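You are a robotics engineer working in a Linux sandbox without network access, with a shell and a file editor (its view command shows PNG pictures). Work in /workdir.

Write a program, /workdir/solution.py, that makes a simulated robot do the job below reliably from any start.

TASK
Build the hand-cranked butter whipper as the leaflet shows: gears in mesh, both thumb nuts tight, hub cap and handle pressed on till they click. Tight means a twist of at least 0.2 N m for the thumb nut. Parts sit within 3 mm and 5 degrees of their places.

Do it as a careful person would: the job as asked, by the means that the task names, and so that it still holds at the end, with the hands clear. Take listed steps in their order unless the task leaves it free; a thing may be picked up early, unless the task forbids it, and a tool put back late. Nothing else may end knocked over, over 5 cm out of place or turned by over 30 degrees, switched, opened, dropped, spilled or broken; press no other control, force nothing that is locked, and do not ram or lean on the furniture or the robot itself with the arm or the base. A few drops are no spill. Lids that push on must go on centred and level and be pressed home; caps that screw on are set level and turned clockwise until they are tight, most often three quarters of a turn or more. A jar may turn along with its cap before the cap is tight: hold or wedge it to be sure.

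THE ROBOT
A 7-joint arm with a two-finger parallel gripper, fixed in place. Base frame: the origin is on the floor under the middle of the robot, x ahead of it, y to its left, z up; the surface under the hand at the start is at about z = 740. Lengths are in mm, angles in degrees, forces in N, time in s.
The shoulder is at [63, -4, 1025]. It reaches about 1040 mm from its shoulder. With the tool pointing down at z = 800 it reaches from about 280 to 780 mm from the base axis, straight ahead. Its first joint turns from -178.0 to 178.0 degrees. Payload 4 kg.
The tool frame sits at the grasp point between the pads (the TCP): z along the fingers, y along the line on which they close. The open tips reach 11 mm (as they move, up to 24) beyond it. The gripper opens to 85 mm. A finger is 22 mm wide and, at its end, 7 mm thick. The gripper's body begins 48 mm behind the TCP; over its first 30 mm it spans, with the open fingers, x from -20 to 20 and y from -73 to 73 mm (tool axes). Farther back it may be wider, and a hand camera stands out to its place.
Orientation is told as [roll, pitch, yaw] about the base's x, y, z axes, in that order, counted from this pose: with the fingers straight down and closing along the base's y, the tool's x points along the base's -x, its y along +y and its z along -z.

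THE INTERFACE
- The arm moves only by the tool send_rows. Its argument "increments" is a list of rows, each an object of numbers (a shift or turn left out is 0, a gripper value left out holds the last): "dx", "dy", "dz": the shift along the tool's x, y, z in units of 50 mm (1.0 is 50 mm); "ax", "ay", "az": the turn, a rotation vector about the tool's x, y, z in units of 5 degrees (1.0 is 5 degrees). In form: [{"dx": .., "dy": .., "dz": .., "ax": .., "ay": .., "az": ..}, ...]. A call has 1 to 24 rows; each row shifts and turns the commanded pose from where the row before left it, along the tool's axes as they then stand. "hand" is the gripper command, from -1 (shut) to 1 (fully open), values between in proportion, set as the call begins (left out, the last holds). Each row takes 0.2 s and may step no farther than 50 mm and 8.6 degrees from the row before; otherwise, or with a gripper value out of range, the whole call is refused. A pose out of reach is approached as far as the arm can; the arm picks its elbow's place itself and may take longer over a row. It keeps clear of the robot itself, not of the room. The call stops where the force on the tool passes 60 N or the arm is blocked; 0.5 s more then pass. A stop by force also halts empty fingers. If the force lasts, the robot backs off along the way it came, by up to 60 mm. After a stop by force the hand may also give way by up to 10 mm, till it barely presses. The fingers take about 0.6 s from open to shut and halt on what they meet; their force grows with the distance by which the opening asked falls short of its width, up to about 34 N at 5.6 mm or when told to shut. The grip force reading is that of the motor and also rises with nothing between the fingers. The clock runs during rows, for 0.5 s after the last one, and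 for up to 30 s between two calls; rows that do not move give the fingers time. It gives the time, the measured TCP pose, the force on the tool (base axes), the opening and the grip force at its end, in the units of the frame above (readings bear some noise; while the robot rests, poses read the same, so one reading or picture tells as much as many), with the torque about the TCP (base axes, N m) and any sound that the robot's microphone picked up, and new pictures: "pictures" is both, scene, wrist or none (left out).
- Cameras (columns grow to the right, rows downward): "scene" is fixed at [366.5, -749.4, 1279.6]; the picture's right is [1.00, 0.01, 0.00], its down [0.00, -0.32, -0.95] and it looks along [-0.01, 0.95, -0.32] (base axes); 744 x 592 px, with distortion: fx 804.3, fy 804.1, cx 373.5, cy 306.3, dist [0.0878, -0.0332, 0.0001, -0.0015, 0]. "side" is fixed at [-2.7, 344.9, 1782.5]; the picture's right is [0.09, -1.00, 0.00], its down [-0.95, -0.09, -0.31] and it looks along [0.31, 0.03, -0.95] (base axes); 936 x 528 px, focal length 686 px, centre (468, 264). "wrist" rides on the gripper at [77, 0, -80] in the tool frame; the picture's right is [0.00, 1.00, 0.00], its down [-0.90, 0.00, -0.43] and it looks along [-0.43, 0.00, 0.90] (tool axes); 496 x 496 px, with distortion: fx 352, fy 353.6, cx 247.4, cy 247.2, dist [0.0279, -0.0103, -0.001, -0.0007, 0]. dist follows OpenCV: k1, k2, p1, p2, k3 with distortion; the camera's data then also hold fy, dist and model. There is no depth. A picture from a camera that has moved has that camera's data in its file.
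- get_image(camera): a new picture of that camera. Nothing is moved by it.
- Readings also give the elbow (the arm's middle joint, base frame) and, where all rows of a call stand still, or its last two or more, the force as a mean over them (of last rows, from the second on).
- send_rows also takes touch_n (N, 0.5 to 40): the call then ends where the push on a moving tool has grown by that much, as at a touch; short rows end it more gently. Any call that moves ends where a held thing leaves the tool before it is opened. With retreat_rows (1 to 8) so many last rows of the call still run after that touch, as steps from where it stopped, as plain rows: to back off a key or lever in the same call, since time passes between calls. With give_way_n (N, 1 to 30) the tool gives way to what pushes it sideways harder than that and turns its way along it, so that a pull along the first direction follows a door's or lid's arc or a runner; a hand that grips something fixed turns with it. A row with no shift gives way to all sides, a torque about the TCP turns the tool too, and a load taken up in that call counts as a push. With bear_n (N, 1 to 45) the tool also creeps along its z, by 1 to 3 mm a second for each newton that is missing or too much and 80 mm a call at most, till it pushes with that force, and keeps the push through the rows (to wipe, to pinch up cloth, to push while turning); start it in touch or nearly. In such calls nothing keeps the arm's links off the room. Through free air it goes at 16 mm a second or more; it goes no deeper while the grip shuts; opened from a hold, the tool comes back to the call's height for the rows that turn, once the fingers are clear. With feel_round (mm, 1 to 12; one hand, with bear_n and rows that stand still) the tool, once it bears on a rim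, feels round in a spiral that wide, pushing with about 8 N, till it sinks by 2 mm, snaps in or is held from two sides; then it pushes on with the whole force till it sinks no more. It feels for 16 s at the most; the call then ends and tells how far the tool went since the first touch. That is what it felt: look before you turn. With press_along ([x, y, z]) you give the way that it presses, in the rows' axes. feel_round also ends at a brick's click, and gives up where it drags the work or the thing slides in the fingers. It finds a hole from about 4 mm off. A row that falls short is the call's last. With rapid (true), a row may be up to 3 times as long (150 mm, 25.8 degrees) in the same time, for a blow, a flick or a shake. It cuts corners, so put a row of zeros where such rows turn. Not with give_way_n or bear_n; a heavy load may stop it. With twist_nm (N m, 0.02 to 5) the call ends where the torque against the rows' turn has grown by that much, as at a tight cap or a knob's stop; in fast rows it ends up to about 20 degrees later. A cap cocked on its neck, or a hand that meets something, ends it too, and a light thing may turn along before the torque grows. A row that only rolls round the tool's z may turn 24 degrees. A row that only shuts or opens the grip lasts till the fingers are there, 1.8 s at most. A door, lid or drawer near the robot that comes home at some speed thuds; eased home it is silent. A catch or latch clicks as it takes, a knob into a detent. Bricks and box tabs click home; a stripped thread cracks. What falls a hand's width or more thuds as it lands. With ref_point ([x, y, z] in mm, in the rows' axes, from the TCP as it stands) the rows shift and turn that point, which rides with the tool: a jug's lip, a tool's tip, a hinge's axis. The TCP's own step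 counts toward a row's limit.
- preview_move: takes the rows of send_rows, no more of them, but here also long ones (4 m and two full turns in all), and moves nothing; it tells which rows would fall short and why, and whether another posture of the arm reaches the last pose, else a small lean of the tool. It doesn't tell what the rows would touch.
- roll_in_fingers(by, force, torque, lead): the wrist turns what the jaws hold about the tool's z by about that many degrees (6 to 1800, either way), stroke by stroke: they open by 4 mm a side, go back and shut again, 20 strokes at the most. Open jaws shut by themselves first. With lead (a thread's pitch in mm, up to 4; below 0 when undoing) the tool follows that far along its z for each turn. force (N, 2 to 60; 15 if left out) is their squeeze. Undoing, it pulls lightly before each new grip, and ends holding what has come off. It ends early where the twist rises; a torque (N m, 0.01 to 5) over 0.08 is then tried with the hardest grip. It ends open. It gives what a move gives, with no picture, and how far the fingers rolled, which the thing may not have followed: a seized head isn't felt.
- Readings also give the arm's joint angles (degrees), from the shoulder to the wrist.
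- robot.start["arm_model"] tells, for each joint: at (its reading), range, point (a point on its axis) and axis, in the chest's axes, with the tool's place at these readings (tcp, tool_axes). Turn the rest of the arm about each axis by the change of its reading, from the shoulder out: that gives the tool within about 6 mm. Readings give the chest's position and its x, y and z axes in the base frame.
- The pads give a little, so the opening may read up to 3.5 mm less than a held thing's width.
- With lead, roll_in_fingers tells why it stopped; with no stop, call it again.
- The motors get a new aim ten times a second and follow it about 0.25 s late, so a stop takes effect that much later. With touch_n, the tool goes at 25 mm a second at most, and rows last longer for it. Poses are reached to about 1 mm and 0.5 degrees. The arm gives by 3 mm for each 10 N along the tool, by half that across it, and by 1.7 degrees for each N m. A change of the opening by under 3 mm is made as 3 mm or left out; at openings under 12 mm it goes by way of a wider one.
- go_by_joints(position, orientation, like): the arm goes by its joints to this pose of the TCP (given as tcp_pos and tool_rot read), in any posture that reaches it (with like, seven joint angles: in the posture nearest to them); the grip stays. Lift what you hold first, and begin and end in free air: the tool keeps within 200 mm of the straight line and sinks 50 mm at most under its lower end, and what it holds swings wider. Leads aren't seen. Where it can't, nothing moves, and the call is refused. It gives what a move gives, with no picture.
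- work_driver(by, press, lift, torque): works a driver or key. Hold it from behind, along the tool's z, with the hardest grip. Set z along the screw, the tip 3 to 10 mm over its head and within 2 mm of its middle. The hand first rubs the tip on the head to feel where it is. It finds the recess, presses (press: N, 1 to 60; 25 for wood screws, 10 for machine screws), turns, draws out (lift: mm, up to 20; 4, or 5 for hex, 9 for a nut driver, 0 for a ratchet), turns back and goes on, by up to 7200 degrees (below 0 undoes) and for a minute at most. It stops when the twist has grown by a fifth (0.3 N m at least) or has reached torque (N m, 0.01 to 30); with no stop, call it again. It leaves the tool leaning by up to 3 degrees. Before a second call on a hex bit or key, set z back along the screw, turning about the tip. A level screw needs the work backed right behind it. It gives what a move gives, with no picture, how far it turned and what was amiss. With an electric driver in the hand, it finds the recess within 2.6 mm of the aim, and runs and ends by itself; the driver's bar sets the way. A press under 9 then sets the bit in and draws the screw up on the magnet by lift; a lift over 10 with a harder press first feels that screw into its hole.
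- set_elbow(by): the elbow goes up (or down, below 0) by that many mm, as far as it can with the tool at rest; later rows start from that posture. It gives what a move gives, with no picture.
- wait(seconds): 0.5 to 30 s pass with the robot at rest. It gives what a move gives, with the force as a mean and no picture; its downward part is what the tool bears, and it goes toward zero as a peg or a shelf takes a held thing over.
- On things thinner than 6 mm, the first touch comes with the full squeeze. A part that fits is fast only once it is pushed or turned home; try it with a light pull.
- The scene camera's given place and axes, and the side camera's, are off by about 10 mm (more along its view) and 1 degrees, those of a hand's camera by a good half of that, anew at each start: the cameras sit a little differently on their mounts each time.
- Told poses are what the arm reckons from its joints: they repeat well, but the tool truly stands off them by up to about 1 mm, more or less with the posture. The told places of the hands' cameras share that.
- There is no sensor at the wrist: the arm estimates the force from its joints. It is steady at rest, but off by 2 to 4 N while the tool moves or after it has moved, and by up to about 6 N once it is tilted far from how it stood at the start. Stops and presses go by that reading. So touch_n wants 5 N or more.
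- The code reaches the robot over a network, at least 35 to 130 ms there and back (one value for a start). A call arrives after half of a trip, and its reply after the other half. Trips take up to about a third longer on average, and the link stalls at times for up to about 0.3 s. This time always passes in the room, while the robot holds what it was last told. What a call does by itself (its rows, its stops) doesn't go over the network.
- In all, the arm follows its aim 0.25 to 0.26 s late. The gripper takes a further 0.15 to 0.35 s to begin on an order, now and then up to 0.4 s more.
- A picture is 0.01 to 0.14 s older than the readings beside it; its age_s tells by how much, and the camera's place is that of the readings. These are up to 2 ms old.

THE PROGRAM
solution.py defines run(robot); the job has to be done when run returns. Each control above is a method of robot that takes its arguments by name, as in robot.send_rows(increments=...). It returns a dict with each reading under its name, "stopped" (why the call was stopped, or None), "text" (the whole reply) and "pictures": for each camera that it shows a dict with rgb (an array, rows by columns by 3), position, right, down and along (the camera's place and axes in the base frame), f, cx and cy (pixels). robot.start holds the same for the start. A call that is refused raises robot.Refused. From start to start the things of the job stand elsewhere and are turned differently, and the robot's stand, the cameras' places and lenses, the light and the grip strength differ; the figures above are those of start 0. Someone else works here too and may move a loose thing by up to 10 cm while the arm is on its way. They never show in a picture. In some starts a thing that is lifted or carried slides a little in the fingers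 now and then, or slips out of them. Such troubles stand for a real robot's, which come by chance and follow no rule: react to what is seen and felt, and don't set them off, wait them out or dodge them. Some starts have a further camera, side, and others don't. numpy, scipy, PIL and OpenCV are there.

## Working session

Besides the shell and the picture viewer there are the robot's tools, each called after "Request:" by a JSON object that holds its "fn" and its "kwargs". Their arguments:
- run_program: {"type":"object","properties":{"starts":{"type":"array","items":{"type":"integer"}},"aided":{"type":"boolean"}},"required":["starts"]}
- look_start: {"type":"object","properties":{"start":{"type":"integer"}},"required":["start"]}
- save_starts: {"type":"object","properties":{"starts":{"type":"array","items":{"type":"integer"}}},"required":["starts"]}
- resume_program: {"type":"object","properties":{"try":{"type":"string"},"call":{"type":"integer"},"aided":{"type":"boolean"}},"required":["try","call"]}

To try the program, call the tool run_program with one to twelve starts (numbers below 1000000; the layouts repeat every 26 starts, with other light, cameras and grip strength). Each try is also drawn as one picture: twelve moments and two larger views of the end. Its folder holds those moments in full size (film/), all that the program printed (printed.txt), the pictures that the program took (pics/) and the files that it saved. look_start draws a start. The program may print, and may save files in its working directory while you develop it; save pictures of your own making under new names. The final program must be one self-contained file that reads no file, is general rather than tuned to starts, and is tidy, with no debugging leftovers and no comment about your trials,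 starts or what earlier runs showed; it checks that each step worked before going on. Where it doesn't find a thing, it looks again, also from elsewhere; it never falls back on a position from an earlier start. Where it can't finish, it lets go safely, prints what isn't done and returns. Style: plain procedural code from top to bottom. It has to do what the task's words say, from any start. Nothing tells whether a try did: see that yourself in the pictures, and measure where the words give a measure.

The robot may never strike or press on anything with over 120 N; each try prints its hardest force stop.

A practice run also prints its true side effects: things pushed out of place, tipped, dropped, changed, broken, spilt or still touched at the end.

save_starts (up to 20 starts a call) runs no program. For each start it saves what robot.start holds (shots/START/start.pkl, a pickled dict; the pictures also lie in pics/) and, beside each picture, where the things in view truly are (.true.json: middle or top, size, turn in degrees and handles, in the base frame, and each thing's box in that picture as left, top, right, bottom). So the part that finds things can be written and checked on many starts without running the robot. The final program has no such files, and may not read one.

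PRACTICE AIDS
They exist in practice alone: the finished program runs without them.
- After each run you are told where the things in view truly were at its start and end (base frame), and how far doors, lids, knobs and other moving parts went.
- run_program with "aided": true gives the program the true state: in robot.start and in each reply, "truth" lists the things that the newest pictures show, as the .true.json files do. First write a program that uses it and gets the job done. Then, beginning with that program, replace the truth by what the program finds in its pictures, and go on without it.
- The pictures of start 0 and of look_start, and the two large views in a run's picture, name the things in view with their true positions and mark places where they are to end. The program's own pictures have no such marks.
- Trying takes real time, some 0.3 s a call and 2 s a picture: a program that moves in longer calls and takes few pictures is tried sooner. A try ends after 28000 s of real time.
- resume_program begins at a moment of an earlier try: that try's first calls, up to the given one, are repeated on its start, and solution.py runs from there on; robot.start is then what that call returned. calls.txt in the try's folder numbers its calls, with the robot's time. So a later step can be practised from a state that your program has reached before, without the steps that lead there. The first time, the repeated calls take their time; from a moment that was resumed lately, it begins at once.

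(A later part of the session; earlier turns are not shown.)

```bash
cd /workdir && cat src/10_geometry.py src/20_shapes.py
```

```text
"""Builds the hand-cranked butter whipper in the order of its leaflet.

Poses are 4 x 4 matrices in mm and degrees. A part's frame lies in the middle of its underside, z up. Parts are found
by fitting the edges of their known shapes to the wrist camera's pictures, which is calibrated anew on every run.
"""
from contextlib import suppress
from types import SimpleNamespace

import cv2
import numpy as np
from numpy.linalg import inv, norm
from scipy.spatial import cKDTree
from scipy.spatial.transform import Rotation

TABLE = 740.0
SHOULDER = np.array([60.0, 0.0, 1025.0])
UPPER_ARM, FOREARM, HAND_LENGTH = 420.8, 314.3, 310.0
DOWN = np.diag([-1.0, 1.0, -1.0, 1.0])  # the tool pointing down at yaw 0

S = SimpleNamespace()  # all that the program knows about the robot and the table


class Trouble(Exception):
    """A step did not go as planned."""


class Missing(Trouble):
    """A thing is nowhere to be seen, however long the robot looks."""


# ---------------------------------------------------------------- poses

def turn(x=0.0, y=0.0, z=0.0):
    pose = np.eye(4)
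    pose[:3, :3] = cv2.Rodrigues(np.radians([x, y, z]))[0]
    return pose


def at(x=0.0, y=0.0, z=0.0, yaw=0.0):
    pose = turn(z=yaw)
    pose[:3, 3] = x, y, z
    return pose


def nudge(change):
    """The pose of three shifts and a rotation vector."""
    return at(*change[:3]) @ turn(*change[3:6])


def rotvec(pose):
    return Rotation.from_matrix(pose[:3, :3]).as_rotvec(degrees=True)


def apply(pose, points):
    return points @ pose[:3, :3].T + pose[:3, 3]


def unit(vectors):
    return vectors / np.maximum(norm(vectors, axis=-1, keepdims=True), 1e-9)


def wrap(angle, period=360.0):
    return (angle + period / 2) % period - period / 2


def yaw_of(pose):
    return np.degrees(np.arctan2(pose[1, 0], pose[0, 0]))


def tilt_of(pose):
    return np.degrees(np.arccos(np.clip(pose[2, 2], -1, 1)))


def apart(a, b):
    return norm(a[:2, 3] - b[:2, 3])


def azimuth(pose):
    return np.degrees(np.arctan2(pose[1, 3] - SHOULDER[1], pose[0, 3] - SHOULDER[0]))


def radius(pose):
    return norm(pose[:2, 3] - SHOULDER[:2])


def polar(angle, distance, z):
    """The frame at that azimuth and distance from the shoulder, with its x pointing outwards."""
    return at(*SHOULDER[:2], z, angle) @ at(distance)


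def raised(pose, height):
    return at(z=height) @ pose


def at_level(pose, other):
    """The pose, moved up or down to the other's height."""
    return raised(pose, other[2, 3] - pose[2, 3])


def spun(pose, angle, pivot):
    """The pose, turned about the vertical through the pivot's origin."""
    return at(*pivot[:3, 3], angle) @ at(*-pivot[:3, 3]) @ pose


# ---------------------------------------------------------------- shapes of the parts

def ring(radii, angles, x=0.0, y=0.0):
    return np.column_stack([x + radii * np.cos(np.radians(angles)), y + radii * np.sin(np.radians(angles))])


def circle(r, x=0.0, y=0.0):
    return ring(r, np.arange(0, 360, 5.0), x, y)


def hexagon(flats):
    return ring(flats / np.sqrt(3), np.arange(30, 390, 60.0))


def hull(*outlines):
    return cv2.convexHull(np.vstack(outlines).astype(np.float32))[:, 0].astype(float)


def teeth(count, root, tip):
    radii = np.array([root, (root + tip) / 2, tip, tip, (root + tip) / 2, root])
    sides = np.array([-1.55, -1.3, -0.65, 0.65, 1.3, 1.55])
    return np.vstack([ring(radii, k * 360 / count + np.degrees(sides / radii)) for k in range(count)])


def lid_outline():
    ear = ring(13.0, np.arange(-90, 91, 10.0), 68)
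    half = np.vstack([ear, ring(52.0, np.linspace(14.5, 165.5, 60))])
    return np.vstack([half, -half])


def along(points):
    """Points about 1 mm apart on a polyline, and its direction at each."""
    lengths = np.r_[0, np.cumsum(norm(np.diff(points, axis=0), axis=1))]
    count = max(1, round(lengths[-1]))
    where = (np.arange(count) + 0.5) * lengths[-1] / count
    spots = [np.column_stack([np.interp(where + d, lengths, c) for c in points.T]) for d in (0, -0.3, 0.3)]
    return spots[0], unit(spots[2] - spots[1])


def loop(outline, z, weight=1.0, side=1):
    """Edge rows (point, direction, way out of the solid, weight) of a level anticlockwise outline."""
    points, ways = along(np.column_stack([np.vstack([outline, outline[:1]]), np.full(len(outline) + 1, z)]))
    outs = side * np.cross(ways, [0, 0, 1]) + [0, 0, 1]
    return np.column_stack([points, ways, outs, np.full(len(points), weight)])


def piece(edges=(), flanks=(), slabs=()):
    return SimpleNamespace(edges=list(edges), flanks=list(flanks), slabs=list(slabs))


def plate(outline, z0, z1, foot=0.4):
    return piece([loop(outline, z1)] + [loop(outline, z0, foot)] * (foot > 0), slabs=[(outline, z0, z1, 1)])


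def hole(outline, z0, z1):
    return piece([loop(outline, z1, side=-1)], slabs=[(outline, z0, z1, 0)])


def lathe(profile, rims, x=0.0, y=0.0):
    """A turned solid with the profile [(r, z), ...]; rims gives the weights of the profile's sharp corners."""
    points, ways = along(np.array(profile, float))
    points, ways = points[ways[:, 1] > 0.2], ways[ways[:, 1] > 0.2]
    flanks = [[x, y, z, 0, 0, 1, r, dr / dz] for (r, z), (dr, dz) in zip(points, ways)]
    edges = [loop(circle(profile[k][0], x, y), profile[k][1], weight) for k, weight in rims.items()]
    return piece(edges, [np.array(flanks)], [(circle(r, x, y), z - 0.5, z + 0.5, 1) for r, z in points])


def wire(corners, r):
    points, ways = along(corners)
    return piece(flanks=[np.column_stack([points, ways, np.full(len(points), r), np.zeros(len(points))])])


def shape(*pieces):
    """Joins pieces into sharp edges, round flanks and a grid of solid millimetre cubes."""
    edges = np.vstack([e for p in pieces for e in p.edges])
    flanks = np.vstack([np.zeros((0, 8))] + [f for p in pieces for f in p.flanks])
    slabs = [s for p in pieces for s in p.slabs]
    corners = np.vstack([s[0] for s in slabs])
    low = np.floor(np.r_[corners.min(0), min(s[1] for s in slabs)]) - 2
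    high = np.ceil(np.r_[corners.max(0), max(s[2] for s in slabs)]) + 2
    solid = np.zeros((high - low).astype(int), bool)
    for outline, z0, z1, filled in slabs:
        fine = np.zeros((solid.shape[0] * 5, solid.shape[1] * 5), np.uint8)
        cv2.fillPoly(fine, [np.int32(np.round((outline - low[:2])[:, ::-1] * 5 - 0.5))], 1)
        solid[fine[2::5, 2::5] > 0, int(z0 - low[2] + 0.5):int(z1 - low[2] + 0.5)] = filled
    skin = solid & ~(np.roll(solid, -1, 2) & np.roll(solid, 1, 2) & np.roll(solid, 1, 0) & np.roll(solid, -1, 0)
                     & np.roll(solid, 1, 1) & np.roll(solid, -1, 1))
    wires = flanks[flanks[:, 6] < 2, :3]
    return SimpleNamespace(edges=edges, flanks=flanks, solid=solid, low=low,
                           skin=np.vstack([np.argwhere(skin) + low + 0.5, wires]))


def board(width, length, lean):
    """A sheet that stands on the x axis and leans back towards +y."""
    edges = loop(np.array([[-1, 0], [1, 0], [1, 2], [-1, 2]]) * [width / 2, length / 2], 0)
    skin = np.dstack(np.meshgrid(np.arange(-width / 2, width / 2, 3), np.arange(0, length, 3), 0.0)).reshape(-1, 3)
    slope = turn(x=90 - lean)
    edges[:, :9] = apply(slope, edges[:, :9].reshape(-1, 3)).reshape(-1, 9)
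    return SimpleNamespace(edges=edges, flanks=np.zeros((0, 8)), solid=None, skin=apply(slope, skin))


POST_X = 68.0
RED_X = 23.25
BLUE_XY = (5.0, 35.6)
CRANK_LENGTH = 49.5


def post(x):
    return lathe([(7, 14), (7, 84.3), (3.9, 84.3), (3.9, 132.5), (2.9, 134)], {1: 1, 3: 0.3, 4: 0.7}, x)


def beater_loop(angle, r, top):
    corners = [[7, 0, 2.7], [r - 4, 0, 2.7], [r, 0, 6.7], [r, 0, top - 4], [r - 4, 0, top], [5, 0, top + 4.7]]
    return wire(apply(turn(z=angle), np.array(corners, float)), 1.1)


SHAPES = {
    'base': shape(plate(hull(*[circle(23, x, y) for x in (-64.7, 64.7) for y in (-32.8, 32.8)]), 1, 13.3),
                  plate(circle(51.2), 13, 18.7, 0), hole(circle(46.7), 14, 18.7), post(-POST_X), post(POST_X)),
    'bowl': shape(lathe([(46, 0), (46, 70)], {0: 0.3, 1: 1}), hole(circle(43.6), 3, 70),
                  lathe([(3.7, 3), (3.7, 21.5), (2.3, 23)], {2: 0.3})),
    'beater': shape(lathe([(7, 0), (7, 20), (5.1, 22), (5.1, 69.5)], {3: 0.3}), plate(hexagon(7.8), 69.5, 78, 0),
                    plate(hexagon(5.2), 78, 80, 0), *[beater_loop(a, 36, 40.2) for a in (60, 180, 300)],
                    *[beater_loop(a, 27, 29.3) for a in (0, 120, 240)]),
    'lid': shape(plate(lid_outline(), 0, 6), hole(circle(5.6), 0, 6), hole(circle(4.4, -POST_X), 0, 6),
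                 hole(circle(4.4, POST_X), 0, 6),
                 lathe([(7, 6), (7, 19), (3.9, 19), (3.9, 38), (2.3, 40)], {0: 0.3, 1: 0.5, 4: 0.5}, RED_X),
                 lathe([(3.9, 6), (3.9, 29), (2.3, 31)], {0: 0.3, 2: 0.5}, *BLUE_XY)),
    'pinion': shape(plate(teeth(12, 9.3, 13.7), 0, 10), hole(hexagon(8.4), 0, 10)),
    'blue gear': shape(plate(teeth(24, 21.1, 25.5), 0, 10), plate(teeth(12, 9.3, 13.7), 10, 23, 0),
                       hole(circle(4.1), 0, 23)),
    'red gear': shape(plate(teeth(28, 25.1, 29.5), 0, 10), lathe([(9, 10), (9, 35)], {1: 0.5}),
                      plate(hexagon(13), 35, 45, 0), lathe([(3.7, 45), (3.7, 53), (2.7, 54)], {2: 0.5})),
    'sleeve': shape(lathe([(8.5, 0), (8.5, 26)], {0: 0.7, 1: 1}), hole(circle(4.3), 0, 25.3)),
    'bar': shape(plate(hull(circle(14, -POST_X), circle(14, POST_X)), 0, 6), hole(circle(9.5, RED_X), 0, 6),
                 hole(circle(4.3, -POST_X), 0, 6), hole(circle(4.3, POST_X), 0, 6)),
    'nut': shape(lathe([(13.4, 0), (13.4, 13)], {0: 0.5, 1: 1}), hole(circle(4.3), 0, 13)),
    'crank': shape(plate(hull(circle(13), circle(9, CRANK_LENGTH)), 0, 10), hole(hexagon(13.3), 0, 10),
                   lathe([(3.9, 10), (3.9, 24.5), (2.7, 26)], {0: 0.3, 2: 0.5}, CRANK_LENGTH)),
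    'cap': shape(lathe([(10, 0), (10, 10.7), (8.5, 12.3), (5, 13)], {0: 0.7, 1: 1})),
    'handle': shape(lathe([(8.9, 0), (8.9, 7.7), (13, 16.3), (13, 29.3), (9, 33.5), (5.5, 35)],
                          {0: 1, 2: 0.3, 3: 0.3})),
    'leaflet': board(402, 308, 31),
    # From afar a gear's teeth blur into a circle. Its hexagon tells which tooth is which.
    'pinion blur': shape(plate(circle(12), 0, 10), hole(circle(4.4), 0, 10)),
    'blue gear blur': shape(plate(circle(24), 0, 10), plate(circle(11.5), 10, 23, 0), hole(circle(4.1), 0, 23)),
    'red gear blur': shape(plate(circle(28), 0, 10), lathe([(9, 10), (9, 35)], {1: 0.5})),
    'pinion hexagon': shape(hole(hexagon(8.4), 9, 10)),
    'red gear hexagon': shape(plate(hexagon(13), 35, 45, 0.7)),
}

# The bounds of each material's tone (brightness, redness, yellowness) against the table's.
STEEL = (-0.9, -0.08, -0.15), (0.7, 0.16, 0.33)
BRASS = (-1.3, 0.0, 0.22), (0.7, 0.55, 2.2)
BLACK = (-2.2, -0.12, -0.2), (-0.35, 0.17, 0.22)
CREAM = (-0.25, -0.05, 0.08), (0.8, 0.2, 0.55)
BLUE = (-1.4, -0.55, -1.1), (0.1, -0.03, -0.2)
RED = (-1.3, 0.5, 0.25), (0.2, 1.5, 1.2)
WOOD = (-0.9, 0.22, 0.3), (0.1, 0.52, 0.85)
PAPER = (-0.25, -0.05, 0.0), (0.7, 0.12, 0.2)

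ON_REST = at(z=12)
LYING = {name: at(z=r) @ turn(y=90) @ at(z=-height / 2)
         for name, r, height in (('handle', 13, 35), ('sleeve', 8.5, 26), ('cap', 10, 13), ('nut', 13.4, 13))}


def kind(tones, least, period, stances=(at(),), turns=(0,), teeth=0):
    """How a thing looks.

    least: the share of its edges that must show from afar. period: the turn after which it looks the same (0 if
    round). stances: the ways in which it may lie. turns: those after which it looks much the same.
    """
    return SimpleNamespace(tones=np.array(tones), least=least, period=period, stances=stances, turns=turns, teeth=teeth)


KINDS = {
    'bowl': kind(STEEL, 0.33, 0),
    'beater': kind(STEEL, 0.36, 120, turns=(0, 60)),
    'lid': kind(CREAM, 0.5, 360, (at(), ON_REST), (0, 180)),
    'pinion': kind(BRASS, 0.38, 60, turns=np.arange(0, 30, 7.5), teeth=12),
    'blue gear': kind(BLUE, 0.33, 30, turns=np.arange(0, 30, 3.75), teeth=24),
    'red gear': kind(RED, 0.33, 180, turns=np.arange(0, 12, 3.2), teeth=28),
    'sleeve': kind(BLACK, 0.52, 0, (at(), LYING['sleeve'])),
    'bar': kind(STEEL, 0.53, 360, (at(), ON_REST), (0, 180)),
    'nut': kind(BRASS, 0.52, 0, (at(), LYING['nut'])),
    'crank': kind(STEEL, 0.42, 360, (at(-22),)),
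    'cap': kind(BLACK, 0.52, 0, (at(), LYING['cap']), (0, 180)),
    'handle': kind(WOOD, 0.42, 0, (at(), LYING['handle']), (0, 40, 140, 180, 220, 320)),
    'leaflet': kind(PAPER, 0.33, 360, (at(z=2),)),
}
```

```bash
cd /workdir && cat src/30_vision.py src/40_finding.py
```

```text
# ---------------------------------------------------------------- fitting shapes to pictures

def tool_of(reply):
    pose = np.eye(4)
    pose[:3, :3] = Rotation.from_euler('xyz', reply['tool_rot'], degrees=True).as_matrix()
    return at(*reply['tcp_pos']) @ pose @ DOWN


def view_of(reply, camera='wrist'):
    """A picture freed of distortion, with the told poses of the camera and the tool."""
    shot = reply['pictures'][camera]
    lens = np.array([[shot['f'], 0, shot['cx']], [0, shot.get('fy', shot['f']), shot['cy']], [0, 0, 1]])
    rgb = cv2.undistort(np.asarray(shot['rgb'], np.float32), lens, np.array(shot.get('dist', np.zeros(5)), float))
    told = at(*shot['position'])
    u, _, v = np.linalg.svd(np.column_stack([shot['right'], shot['down'], shot['along']]))
    told[:3, :3] = u @ v
    return SimpleNamespace(rgb=cv2.GaussianBlur(rgb, (0, 0), 0.6), lens=lens, told=told, tool=tool_of(reply),
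                           gap=reply['finger_gap'])


def camera_of(view):
    return view.told @ S.mount


def project(view, points):
    """Pixels of points given in the camera's frame."""
    return points[..., :2] / np.maximum(points[..., 2:], 1.0) * view.lens.diagonal()[:2] + view.lens[:2, 2]


def fingertip(gap):
    """How far the fingertips reach beyond the TCP."""
    return np.sqrt(57.49 ** 2 - (gap / 2 - 5.7) ** 2) - 33


def finger_boxes(gap):
    """Boxes (low and high corner, tool frame) round the finger on the +y side."""
    y, z = gap / 2, fingertip(gap)
    return np.array([[[-11, y, z - 38], [10, y + 7, z]], [[-8, y + 6, z - 45], [8, y + 13, z - 10]],
                     [[-14, y + 2, z - 60], [13, y + 22, z - 37]], [[-20, y + 2, -90], [20, y + 40, z - 54]],
                     [[-20, -1, -90], [20, 40, -48]]])


def behind_fingers(view, points, margin=1.0):
    """Which of the points (base frame) the fingers hide from the camera."""
    to_tool = inv(view.tool)
    eye = apply(to_tool, camera_of(view)[:3, 3])
    rays = apply(to_tool, points) - eye + 1e-6
    hidden = np.zeros(len(points), bool)
    for box in finger_boxes(view.gap) + [[-margin] * 3, [margin] * 3]:
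        for side in (1, -1):
            ends = (box[:, None] * [1, side, 1] - eye) / rays
            enter, leave = ends.min(0).max(1), ends.max(0).min(1)
            hidden |= (enter < leave) & (enter < 1)
    return hidden


def behind_solid(form, points, eye):
    """Which of the points the solid hides from the eye, all in the solid's frame."""
    ways = unit(eye - points) + 1e-6
    ends = (np.array([form.low, form.low + form.solid.shape])[:, None] - points) / ways
    enter, leave = np.maximum(ends.min(0).max(1), 0.5), ends.max(0).min(1)
    hidden = enter < leave
    if hidden.any():
        steps = enter[hidden, None] + np.arange(0, (leave - enter)[hidden].max(), 1.3)
        cells = points[hidden, None] + steps[..., None] * ways[hidden, None] - form.low
        cells = np.clip(cells.astype(int), 0, np.array(form.solid.shape) - 1)
        hidden[hidden] = form.solid[cells[..., 0], cells[..., 1], cells[..., 2]].any(1)
    return hidden


def contour(form, eye):
    """The shape's edge rows, with the outlines that its round flanks show to the eye."""
    centres, axes, radii, slopes = form.flanks[:, :3], form.flanks[:, 3:6], form.flanks[:, 6:7], form.flanks[:, 7:]
    height = ((eye - centres) * axes).sum(1, keepdims=True)
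    across = eye - centres - height * axes
    cos = (radii + slopes * height) / np.maximum(norm(across, axis=1, keepdims=True), 1e-6)
    rows = [form.edges]
    for side in (1, -1):
        outs = cos * unit(across) + side * np.sqrt(np.maximum(1 - cos ** 2, 0)) * np.cross(axes, unit(across))
        row = np.column_stack([centres + radii * outs, unit(axes + slopes * outs), outs, np.full(len(cos), 0.7)])
        rows.append(row[np.abs(cos[:, 0]) < 0.97])
    return np.vstack(rows)


def visible_edges(view, form, pose, others=()):
    """The edge rows of a shape that the view shows; others are (shape, pose) of things that may hide them."""
    camera = camera_of(view)
    eye = apply(inv(pose), camera[:3, 3])
    rows = contour(form, eye)
    rows = rows[::max(1, int(norm(eye) / 150), len(rows) // 700)]
    local = apply(inv(camera) @ pose, rows[:, :3])
    pixels = project(view, local)
    rows = rows[(local[:, 2] > 20) & (pixels > 8).all(1) & (pixels < np.array(view.rgb.shape[1::-1]) - 9).all(1)]
    if form.solid is None:
        return rows
    rows = rows[~behind_solid(form, rows[:, :3] + 0.9 * rows[:, 6:9], eye)]
    rows = rows[~behind_fingers(view, apply(pose, rows[:, :3]))]
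    for other, place in others:
        starts = apply(inv(place) @ pose, rows[:, :3] + 0.9 * rows[:, 6:9])
        rows = rows[~behind_solid(other, starts, apply(inv(place), camera[:3, 3]))]
    return rows


def nearest_edges(view, pixels, normals, span):
    """For each pixel, the distance along its normal to the likeliest edge, and that edge's strength (0 to 1)."""
    offsets = np.arange(-span - 1.5, span + 1.6, 0.5)
    line = pixels[:, None] + offsets[:, None] * normals[:, None]
    sideways = (normals[:, ::-1] * [1, -1])[:, None]
    colour = sum(cv2.remap(view.rgb, np.float32(line + k * sideways), None, cv2.INTER_LINEAR,
                           borderMode=cv2.BORDER_REPLICATE) for k in (-1, 0, 1)) / 3
    slope = norm(colour[:, 2:] - colour[:, :-2], axis=2)
    before, middle, after = slope[:, :-2], slope[:, 1:-1], slope[:, 2:]
    strength = np.tanh(np.maximum(middle - 2.5, 0) / (colour[:, 2:-2].mean(2) + 30) / 0.1)
    strength *= (middle >= before) & (middle > after)
    offsets = offsets[2:-2] + 0.25 * (after - before) / np.maximum(2 * middle - before - after, 1e-6)
    merit = strength * middle ** 0.25 * np.exp(-0.5 * (offsets / (0.8 * span)) ** 2)
    best = np.arange(len(pixels)), merit.argmax(1)
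    return np.clip(offsets[best], -span - 1, span + 1), strength[best]


def match_edges(view, rows, seen_as, span):
    """Compares edge rows, posed in the camera's frame by seen_as, with the picture."""
    pixels = project(view, apply(seen_as, rows[:, :3]))
    ways = project(view, apply(seen_as, rows[:, :3] + 0.5 * rows[:, 3:6])) - pixels
    normals = unit(ways)[:, ::-1] * [1, -1]
    lengths = norm(ways, axis=1)
    offsets, strength = nearest_edges(view, pixels, normals, span)
    return pixels, normals, offsets, strength, rows[:, 9] * np.minimum(lengths / np.median(lengths), 1)


def adjust(sights, seen_as, spreads, spans):
    """Finds the values for which edges lie best on their pictures, kept near zero by their spreads.

    sights(values) lists (view, edge rows); seen_as(values) lists their poses in the camera's frame. Returns the
    values and the share of the edges that the pictures bear out.
    """
    spreads = np.array(spreads, float)
    values, free, share = np.zeros(len(spreads)), np.flatnonzero(spreads), 0.0
    for step, span in enumerate(spans):
        if step % 3 == 0:
            edges = sights(values)
        moved = [seen_as(values + 0.01 * np.eye(len(values))[k]) for k in free]
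        slopes, gaps, weights, fulls = [], [], [], []
        for k, ((view, rows), pose) in enumerate(zip(edges, seen_as(values))):
            if len(rows) > 3:
                pixels, normals, offsets, strength, weight = match_edges(view, rows, pose, span)
                shifted = np.array([project(view, apply(m[k], rows[:, :3])) for m in moved]).reshape(-1, len(rows), 2)
                slopes.append(((shifted - pixels) * normals).sum(2).T / 0.01)
                gaps.append(offsets)
                weights.append(weight * strength)
                fulls.append(weight)
        if not gaps:
            return values, 0.0
        slopes, gaps, weights, fulls = [np.concatenate(a) for a in (slopes, gaps, weights, fulls)]
        change, scale, prior = np.zeros(len(free)), 0.25 + 0.25 * span, spreads[free] ** -2.0
        for _ in range(4):
            trust = weights / (1 + ((gaps - slopes @ change) / scale) ** 2) / (2.5 * scale) ** 2
            change = np.linalg.solve(slopes.T * trust @ slopes + np.diag(prior),
                                     slopes.T * trust @ gaps - prior * values[free])
        values[free] += change
        share = weights @ np.exp(-0.5 * ((gaps - slopes @ change) / 0.8) ** 2) / max(fulls.sum(), 15)
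    return values, share


FINE = (3, 2, 2, 1.5, 1.5)
COARSE = (7, 5, 4) + FINE


def fit(name, pose, views, spreads, others=(), spans=FINE, pivot=None):
    """Refines a part's pose; spreads tell how far it may shift and turn in the pivot's frame (upright at its origin)."""
    pivot = at(*pose[:3, 3]) if pivot is None else pivot
    rest = inv(pivot) @ pose
    if name in KINDS and not KINDS[name].period and tilt_of(pose) < 45:
        spreads = [*spreads[:5], 0]
    eyes = [inv(camera_of(view)) @ pivot for view in views]
    values, share = adjust(lambda v: [(w, visible_edges(w, SHAPES[name], pivot @ nudge(v) @ rest, others)) for w in views],
                           lambda v: [eye @ nudge(v) @ rest for eye in eyes], spreads, spans)
    return pivot @ nudge(values) @ rest, share


def best_of(fits):
    return max(fits, key=lambda fitted: fitted[1])


def agreement(name, pose, views, others=()):
    """The share of a part's edges that the views bear out, with the part at that pose."""
    return fit(name, pose, views, [0.01, 0.01, 0, 0, 0, 0], others, (2,))[1]


# ---------------------------------------------------------------- finding things on the table

MAP_CORNER, MAP_SIZE, CELL = np.array([-250.0, -440.0]), (640, 736), 2.0
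LEVELS = np.array([0, 3, 6, 10, 13, 18, 23, 26, 30, 35, 40, 45, 52, 60, 70, 80, 90, 100, 110])


def from_above(view, image, z):
    """Redraws an image of the view as a map of the level z."""
    to_camera = inv(camera_of(view)) @ at(*MAP_CORNER, z)
    warp = view.lens @ (to_camera[:3, [0, 1, 3]] * [CELL, CELL, 1])
    return cv2.warpPerspective(np.float32(image), warp, MAP_SIZE, flags=cv2.INTER_LINEAR | cv2.WARP_INVERSE_MAP)


def map_cells():
    return np.dstack(np.meshgrid(np.arange(MAP_SIZE[0]), np.arange(MAP_SIZE[1]))) * CELL + MAP_CORNER


def clear_pixels(view):
    """1 where the fingers and the picture's border leave the view free."""
    height, width = view.rgb.shape[:2]
    pixels = np.dstack(np.meshgrid(np.arange(1.5, width, 4), np.arange(1.5, height, 4), 1.0))
    points = apply(camera_of(view), 300 * pixels.reshape(-1, 3) @ inv(view.lens).T)
    clear = np.uint8(~behind_fingers(view, points, 4 if S.calibrated else 9)).reshape(pixels.shape[:2])
    clear = cv2.erode(clear, np.ones((5, 5)), borderValue=0)
    return np.float32(cv2.resize(clear, (width, height), interpolation=cv2.INTER_NEAREST))


def tone(rgb):
    """Brightness, redness and yellowness on a log scale."""
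    return np.log(np.float32(rgb) + 4) @ np.float32([[1 / 3, 1, 0.5], [1 / 3, -1, 0.5], [1 / 3, 0, -1]])


def spot_base(views):
    """A rough pose of the base, the largest green patch on the table, or None."""
    green, seen = 0, 0
    for view in views:
        clear = clear_pixels(view)
        green += from_above(view, clear * (tone(view.rgb)[..., 1] < -0.22), TABLE + 13)
        seen += from_above(view, clear, TABLE + 13)
    patches = cv2.morphologyEx(np.uint8(green > 0.3 * seen + 0.3), cv2.MORPH_OPEN, np.ones((5, 5)))
    outlines = cv2.findContours(patches, cv2.RETR_EXTERNAL, cv2.CHAIN_APPROX_NONE)[0]
    outline = max(outlines, key=cv2.contourArea, default=None)
    if outline is None or cv2.contourArea(outline) * CELL ** 2 < 12000:
        return None
    middle, (width, length), angle = cv2.minAreaRect(outline)
    return at(*np.array(middle) * CELL + MAP_CORNER, TABLE, angle + 90 * (length > width))


def fit_mount(views, base):
    """Corrects the camera's mount from views of the base. Returns the base's pose and the worst view's share."""
    for spreads, spans in (([6, 6, 6, 0.6, 0.6, 0.6, 8, 8, 0, 4], (16, 12, 10, 8, 6, 5)),
                           ([3, 3, 3, 0.4, 0.4, 0.4, 3, 3, 0, 2], COARSE)):
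        def placed(v):
            return base @ at(*v[6:])

        values, _ = adjust(lambda v: [(w, visible_edges(w, SHAPES['base'], placed(v))) for w in views],
                           lambda v: [inv(camera_of(w) @ nudge(v)) @ placed(v) for w in views], spreads, spans)
        S.mount, base = S.mount @ nudge(values), placed(values)
    return base, min(agreement('base', base, [view]) for view in views)


def tones_at(view, points):
    pixels = np.int32(project(view, apply(inv(camera_of(view)), points)) + 0.5)
    shown = (pixels > 4).all(1) & (pixels < np.array(view.rgb.shape[1::-1]) - 5).all(1)
    shown &= ~behind_fingers(view, points, 3)
    return tone(view.rgb[pixels[shown, 1], pixels[shown, 0]])


def table_tone(views, base):
    """The table's tone: that of most of the surface round the base."""
    spots = np.column_stack([ring(np.linspace(110, 200, 400), np.arange(400) * 137.5), np.zeros(400)])
    return np.median(np.vstack([tones_at(view, apply(base, spots)) for view in views]), axis=0)


def has_tone(name, tones):
    low, high = KINDS[name].tones + S.table_tone
    return ((tones > low) & (tones < high)).all(-1)


def coloured_like(name, pose, views):
    """Whether the visible skin of a thing at that pose has the thing's colour, and the leaflet its print."""
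    form = SHAPES[name]
    points, tones = form.skin[::len(form.skin) // 300 + 1], []
    for view in views:
        eye = apply(inv(pose), camera_of(view)[:3, 3])
        shown = points if form.solid is None else points[~behind_solid(form, points + 1.2 * unit(eye - points), eye)]
        tones.append(tones_at(view, apply(pose, shown)))
    tones = np.vstack(tones)
    if len(tones) < 20 or name == 'leaflet' and np.median(np.abs(np.diff(tones[:, 0]))) < 0.05:
        return False
    return has_tone(name, tones).mean() > 0.35


def layers_of(view):
    """For each pixel: its edge (a vector at twice the gradient's angle), that it counts, and whether it is bare table."""
    light = np.log(view.rgb + 20)
    right, down = camera_of(view)[0, :2] + 1j * camera_of(view)[1, :2]
    edge = ((cv2.Sobel(light, -1, 1, 0) * right + cv2.Sobel(light, -1, 0, 1) * down) ** 2).sum(2) / 64
    edge = edge / (np.abs(edge) + 0.06 ** 2)
    off = tone(cv2.GaussianBlur(view.rgb, (0, 0), 1.2)) - S.table_tone
    bare = (np.abs(off[..., 0] + 0.1) < 0.65) & (np.abs(off[..., 1]) < 0.15) & (np.abs(off[..., 2]) < 0.27)
    bare = cv2.morphologyEx(np.uint8(bare), cv2.MORPH_OPEN, np.ones((7, 7)))
    return np.float32(np.dstack([edge.real, edge.imag, np.ones_like(bare), bare]) * view.clear[..., None])


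def level_maps(views):
    """Maps of each level: the edges on which the views agree, how many see it, and how many see bare table behind."""
    for view in views:
        view.clear = clear_pixels(view)
    layers = [cv2.GaussianBlur(layers_of(view), (0, 0), 0.9) for view in views]
    maps = SimpleNamespace(edges=[], seen=[], bare=[])
    for z in LEVELS:
        total = sum(from_above(view, layer, TABLE + z) for view, layer in zip(views, layers))
        maps.edges.append(total[..., :2] / np.maximum(total[..., 2:3], 1.3))
        maps.seen.append(np.float16(total[..., 2]))
        maps.bare.append(np.float16(total[..., 3]))
    maps.tones = sum(from_above(view, tone(view.rgb) * view.clear[..., None], TABLE + LEVELS[3]) for view in views)
    maps.tones /= np.maximum(maps.seen[3], 0.01)[..., None]
    return maps


def table_in(maps):
    """The map's cells that belong to the table."""
    bare = cv2.morphologyEx(np.uint8(maps.bare[0] > 0.75 * maps.seen[0] + 0.45), cv2.MORPH_OPEN, np.ones((13, 13)))
    outlines = cv2.findContours(bare, cv2.RETR_EXTERNAL, cv2.CHAIN_APPROX_NONE)[0]
    if not outlines:
        raise Missing('the table is nowhere to be seen')
    table = cv2.fillConvexPoly(np.zeros_like(bare), cv2.convexHull(max(outlines, key=cv2.contourArea)), 1)
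    return cv2.erode(table, np.ones((9, 9))) > 0


def candidates(name, stance, maps, area):
    """The poses at which a part, lying as in stance, agrees best with the maps' edges and tones, with scores.

    Small parts are only sought in the area.
    """
    form = SHAPES.get(name + ' blur', SHAPES[name])
    eye = apply(inv(stance), np.array([0, 0, 3000.0]))
    rows = contour(form, eye)
    if form.solid is not None:
        rows = rows[~behind_solid(form, rows[:, :3] + 0.9 * rows[:, 6:9], eye)]
    points, ways = apply(stance, rows[:, :3]), rows[:, 3:6] @ stance[:2, :3].T
    keep = np.flatnonzero((points[:, 2] < LEVELS[-1]) & (norm(ways, axis=1) > 0.4))
    keep = keep[np.linspace(0, len(keep) - 1, 70).astype(int)]
    spots, levels = points[keep, :2] @ [1, 1j], np.abs(points[keep, 2:] - LEVELS).argmin(1)
    normals = -(unit(ways[keep]) @ [1, 1j]) ** 2 * rows[keep, 9] / rows[keep, 9].sum()
    size = np.abs(spots).max()
    coarse = 1 if size < 40 else 2 if size < 120 else 4
    cell, pad = CELL * coarse, int(size / CELL / coarse) + 2
    width, height = MAP_SIZE[0] // coarse, MAP_SIZE[1] // coarse
    edges = {(k, c): np.pad(cv2.resize(maps.edges[k][..., c], (width, height), interpolation=cv2.INTER_AREA), pad)
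             for k in set(levels) for c in (0, 1)}
    best, best_yaw = np.zeros((2, height, width), np.float32)
    period = 360 if tilt_of(stance) > 45 else 0 if KINDS[name].teeth else KINDS[name].period
    for yaw in np.arange(0, period or 1, np.degrees(cell / size)):
        spin, score = np.exp(1j * np.radians(yaw)), np.zeros_like(best)
        for spot, level, normal in zip(spots * spin / cell + pad + pad * 1j, levels, normals * spin ** 2):
            window = np.s_[round(spot.imag):round(spot.imag) + height, round(spot.real):round(spot.real) + width]
            cv2.scaleAdd(edges[level, 0][window], normal.real, score, score)
            cv2.scaleAdd(edges[level, 1][window], normal.imag, score, score)
        best_yaw[score > best] = yaw
        best = np.maximum(best, score)
    if name == 'crank':  # its steel is much like the table, but its hole shows dark
        light = maps.tones[..., 0]
        dark = np.clip(cv2.GaussianBlur(light, (0, 0), 5) - cv2.GaussianBlur(light, (0, 0), 1.5), 0, 0.5)
        hubs = (map_cells() - MAP_CORNER) @ [1, 1j] + stance[0, 3] * np.exp(1j * np.radians(best_yaw))
        best += cv2.remap(dark, np.float32(hubs.real / CELL), np.float32(hubs.imag / CELL), cv2.INTER_LINEAR)
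    elif size < 40 and name != 'beater':
        toned = np.float32(has_tone(name, maps.tones))
        best += cv2.GaussianBlur(toned, (0, 0), size / cell / 2) - cv2.GaussianBlur(toned, (0, 0), size / cell * 1.5)
    if size < 40:
        best *= cv2.erode(np.uint8(area), np.ones((5, 5)))
    poses = []
    for _ in range(10 if size < 60 else 4):
        _, score, _, (u, v) = cv2.minMaxLoc(best)
        x, y = (np.array([u, v]) + 0.5) * cell + MAP_CORNER - CELL / 2
        poses.append((at(x, y, TABLE, best_yaw[v, u]) @ stance, score))
        cv2.circle(best, (u, v), int(max(14, size / 2) / cell), 0, -1)
    return poses


def height_of(name):
    return SHAPES[name].skin[:, 2].max() + 0.5


def settle(name, pose, views, reach=4, others=()):
    """Fits a loose part that lies within about reach mm of the pose, trying the turns at which it looks alike."""
    may_lean = len(KINDS[name].stances) > 1 and KINDS[name].period
    spreads = [reach, reach, 3, 3, 3, 4] if may_lean else [reach, reach, 0.4, 0, 0, 4]
    scale = max(view.lens[0, 0] / norm((camera_of(view) - pose)[:3, 3]) for view in views)
    spans = np.geomspace(max(4, reach * scale), 2.5, 4)
    if KINDS[name].teeth and scale < 1.6:
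        pose, spans = fit(name + ' blur', pose, views, spreads, others, spans)[0], (3, 2.5, 2)
    options = [spun(pose, a, pose @ at(z=height_of(name) / 2)) for a in KINDS[name].turns]
    pose = best_of(fit(name, option, views, spreads, others, spans) for option in options)[0]
    if name + ' hexagon' in SHAPES:
        teeth = KINDS[name].teeth
        pose = max([pose @ turn(z=360 * k / teeth) for k in range(teeth // np.gcd(teeth, 6))],
                   key=lambda option: agreement(name + ' hexagon', option, views, others))
    return fit(name, pose, views, spreads, others)


def footprint(name, pose, margin=0):
    """The map's cells under a thing."""
    spots = (apply(pose, SHAPES[name].skin[::7])[:, :2] - MAP_CORNER) / CELL
    cells = np.zeros(MAP_SIZE[::-1], np.uint8)
    cv2.fillConvexPoly(cells, np.int32(hull(spots) + 0.5), 1)
    return cv2.dilate(cells, np.ones((1 + 2 * int(margin / CELL),) * 2)) > 0


def find_things(names, views, maps, area):
    """Adds the things of these names that the views show to S.things, and returns the names that are left."""
    offers, names = [], list(names)
    for name in sorted(set(names)):
        for stance in KINDS[name].stances:
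            for pose, score in candidates(name, stance, maps, area):
                showing = [view for view in views if len(tones_at(view, apply(pose, SHAPES[name].skin[::200])))]
                if showing and coloured_like(name, pose, showing):
                    pose, share = settle(name, pose, showing)
                    share -= 0.1 * sum(norm((pose - spot)[:3, 3]) < 8 for spot in S.tried_in_vain)
                    if share > KINDS[name].least:
                        merit = score - 1 - apart(pose, S.base.pose) / 2000 if name == 'leaflet' else share
                        offers.append((merit, name, pose))
    for _, name, pose in sorted(offers, key=lambda offer: -offer[0]):
        cells = footprint(name, pose)
        taken = [footprint(thing.name, thing.pose) for thing in S.things]
        if name in names and all((cells & other).sum() < 0.4 * min(cells.sum(), other.sum()) for other in taken):
            names.remove(name)
            S.things.append(SimpleNamespace(name=name, pose=pose, built=False, lost=False))
    return names


def map_the_rest(maps):
    """Notes where the table is free, and fills whatever else stands on it with points, as far as the views bound it."""
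    standing = S.table & (maps.seen[0] > 1.5) & (maps.bare[0] < 0.6)
    for thing in S.things:
        standing &= ~footprint(thing.name, thing.pose, 10)
    standing = cv2.dilate(cv2.morphologyEx(np.uint8(standing), cv2.MORPH_OPEN, np.ones((6, 6))), np.ones((9, 9))) > 0
    cells, points = map_cells(), [[0, 0, 0]]
    for z, bare in zip(LEVELS, maps.bare):
        spots = cells[::2, ::2][(standing & (bare < 0.6))[::2, ::2]]
        points.append(np.column_stack([spots, np.full(len(spots), TABLE + z)]))
    S.foreign, S.open_table = cKDTree(np.vstack(points)), S.table & ~standing
    S.free_table = maps.bare[0] > 0.5 * maps.seen[0] + 0.7
    for thing in S.things:
        S.free_table |= footprint(thing.name, thing.pose, 20)
    S.free_table &= S.open_table
    for thing in S.things:
        if thing.name in ('lid', 'bar'):  # they leave a rest behind
            S.free_table &= ~footprint(thing.name, thing.pose, 20)
```

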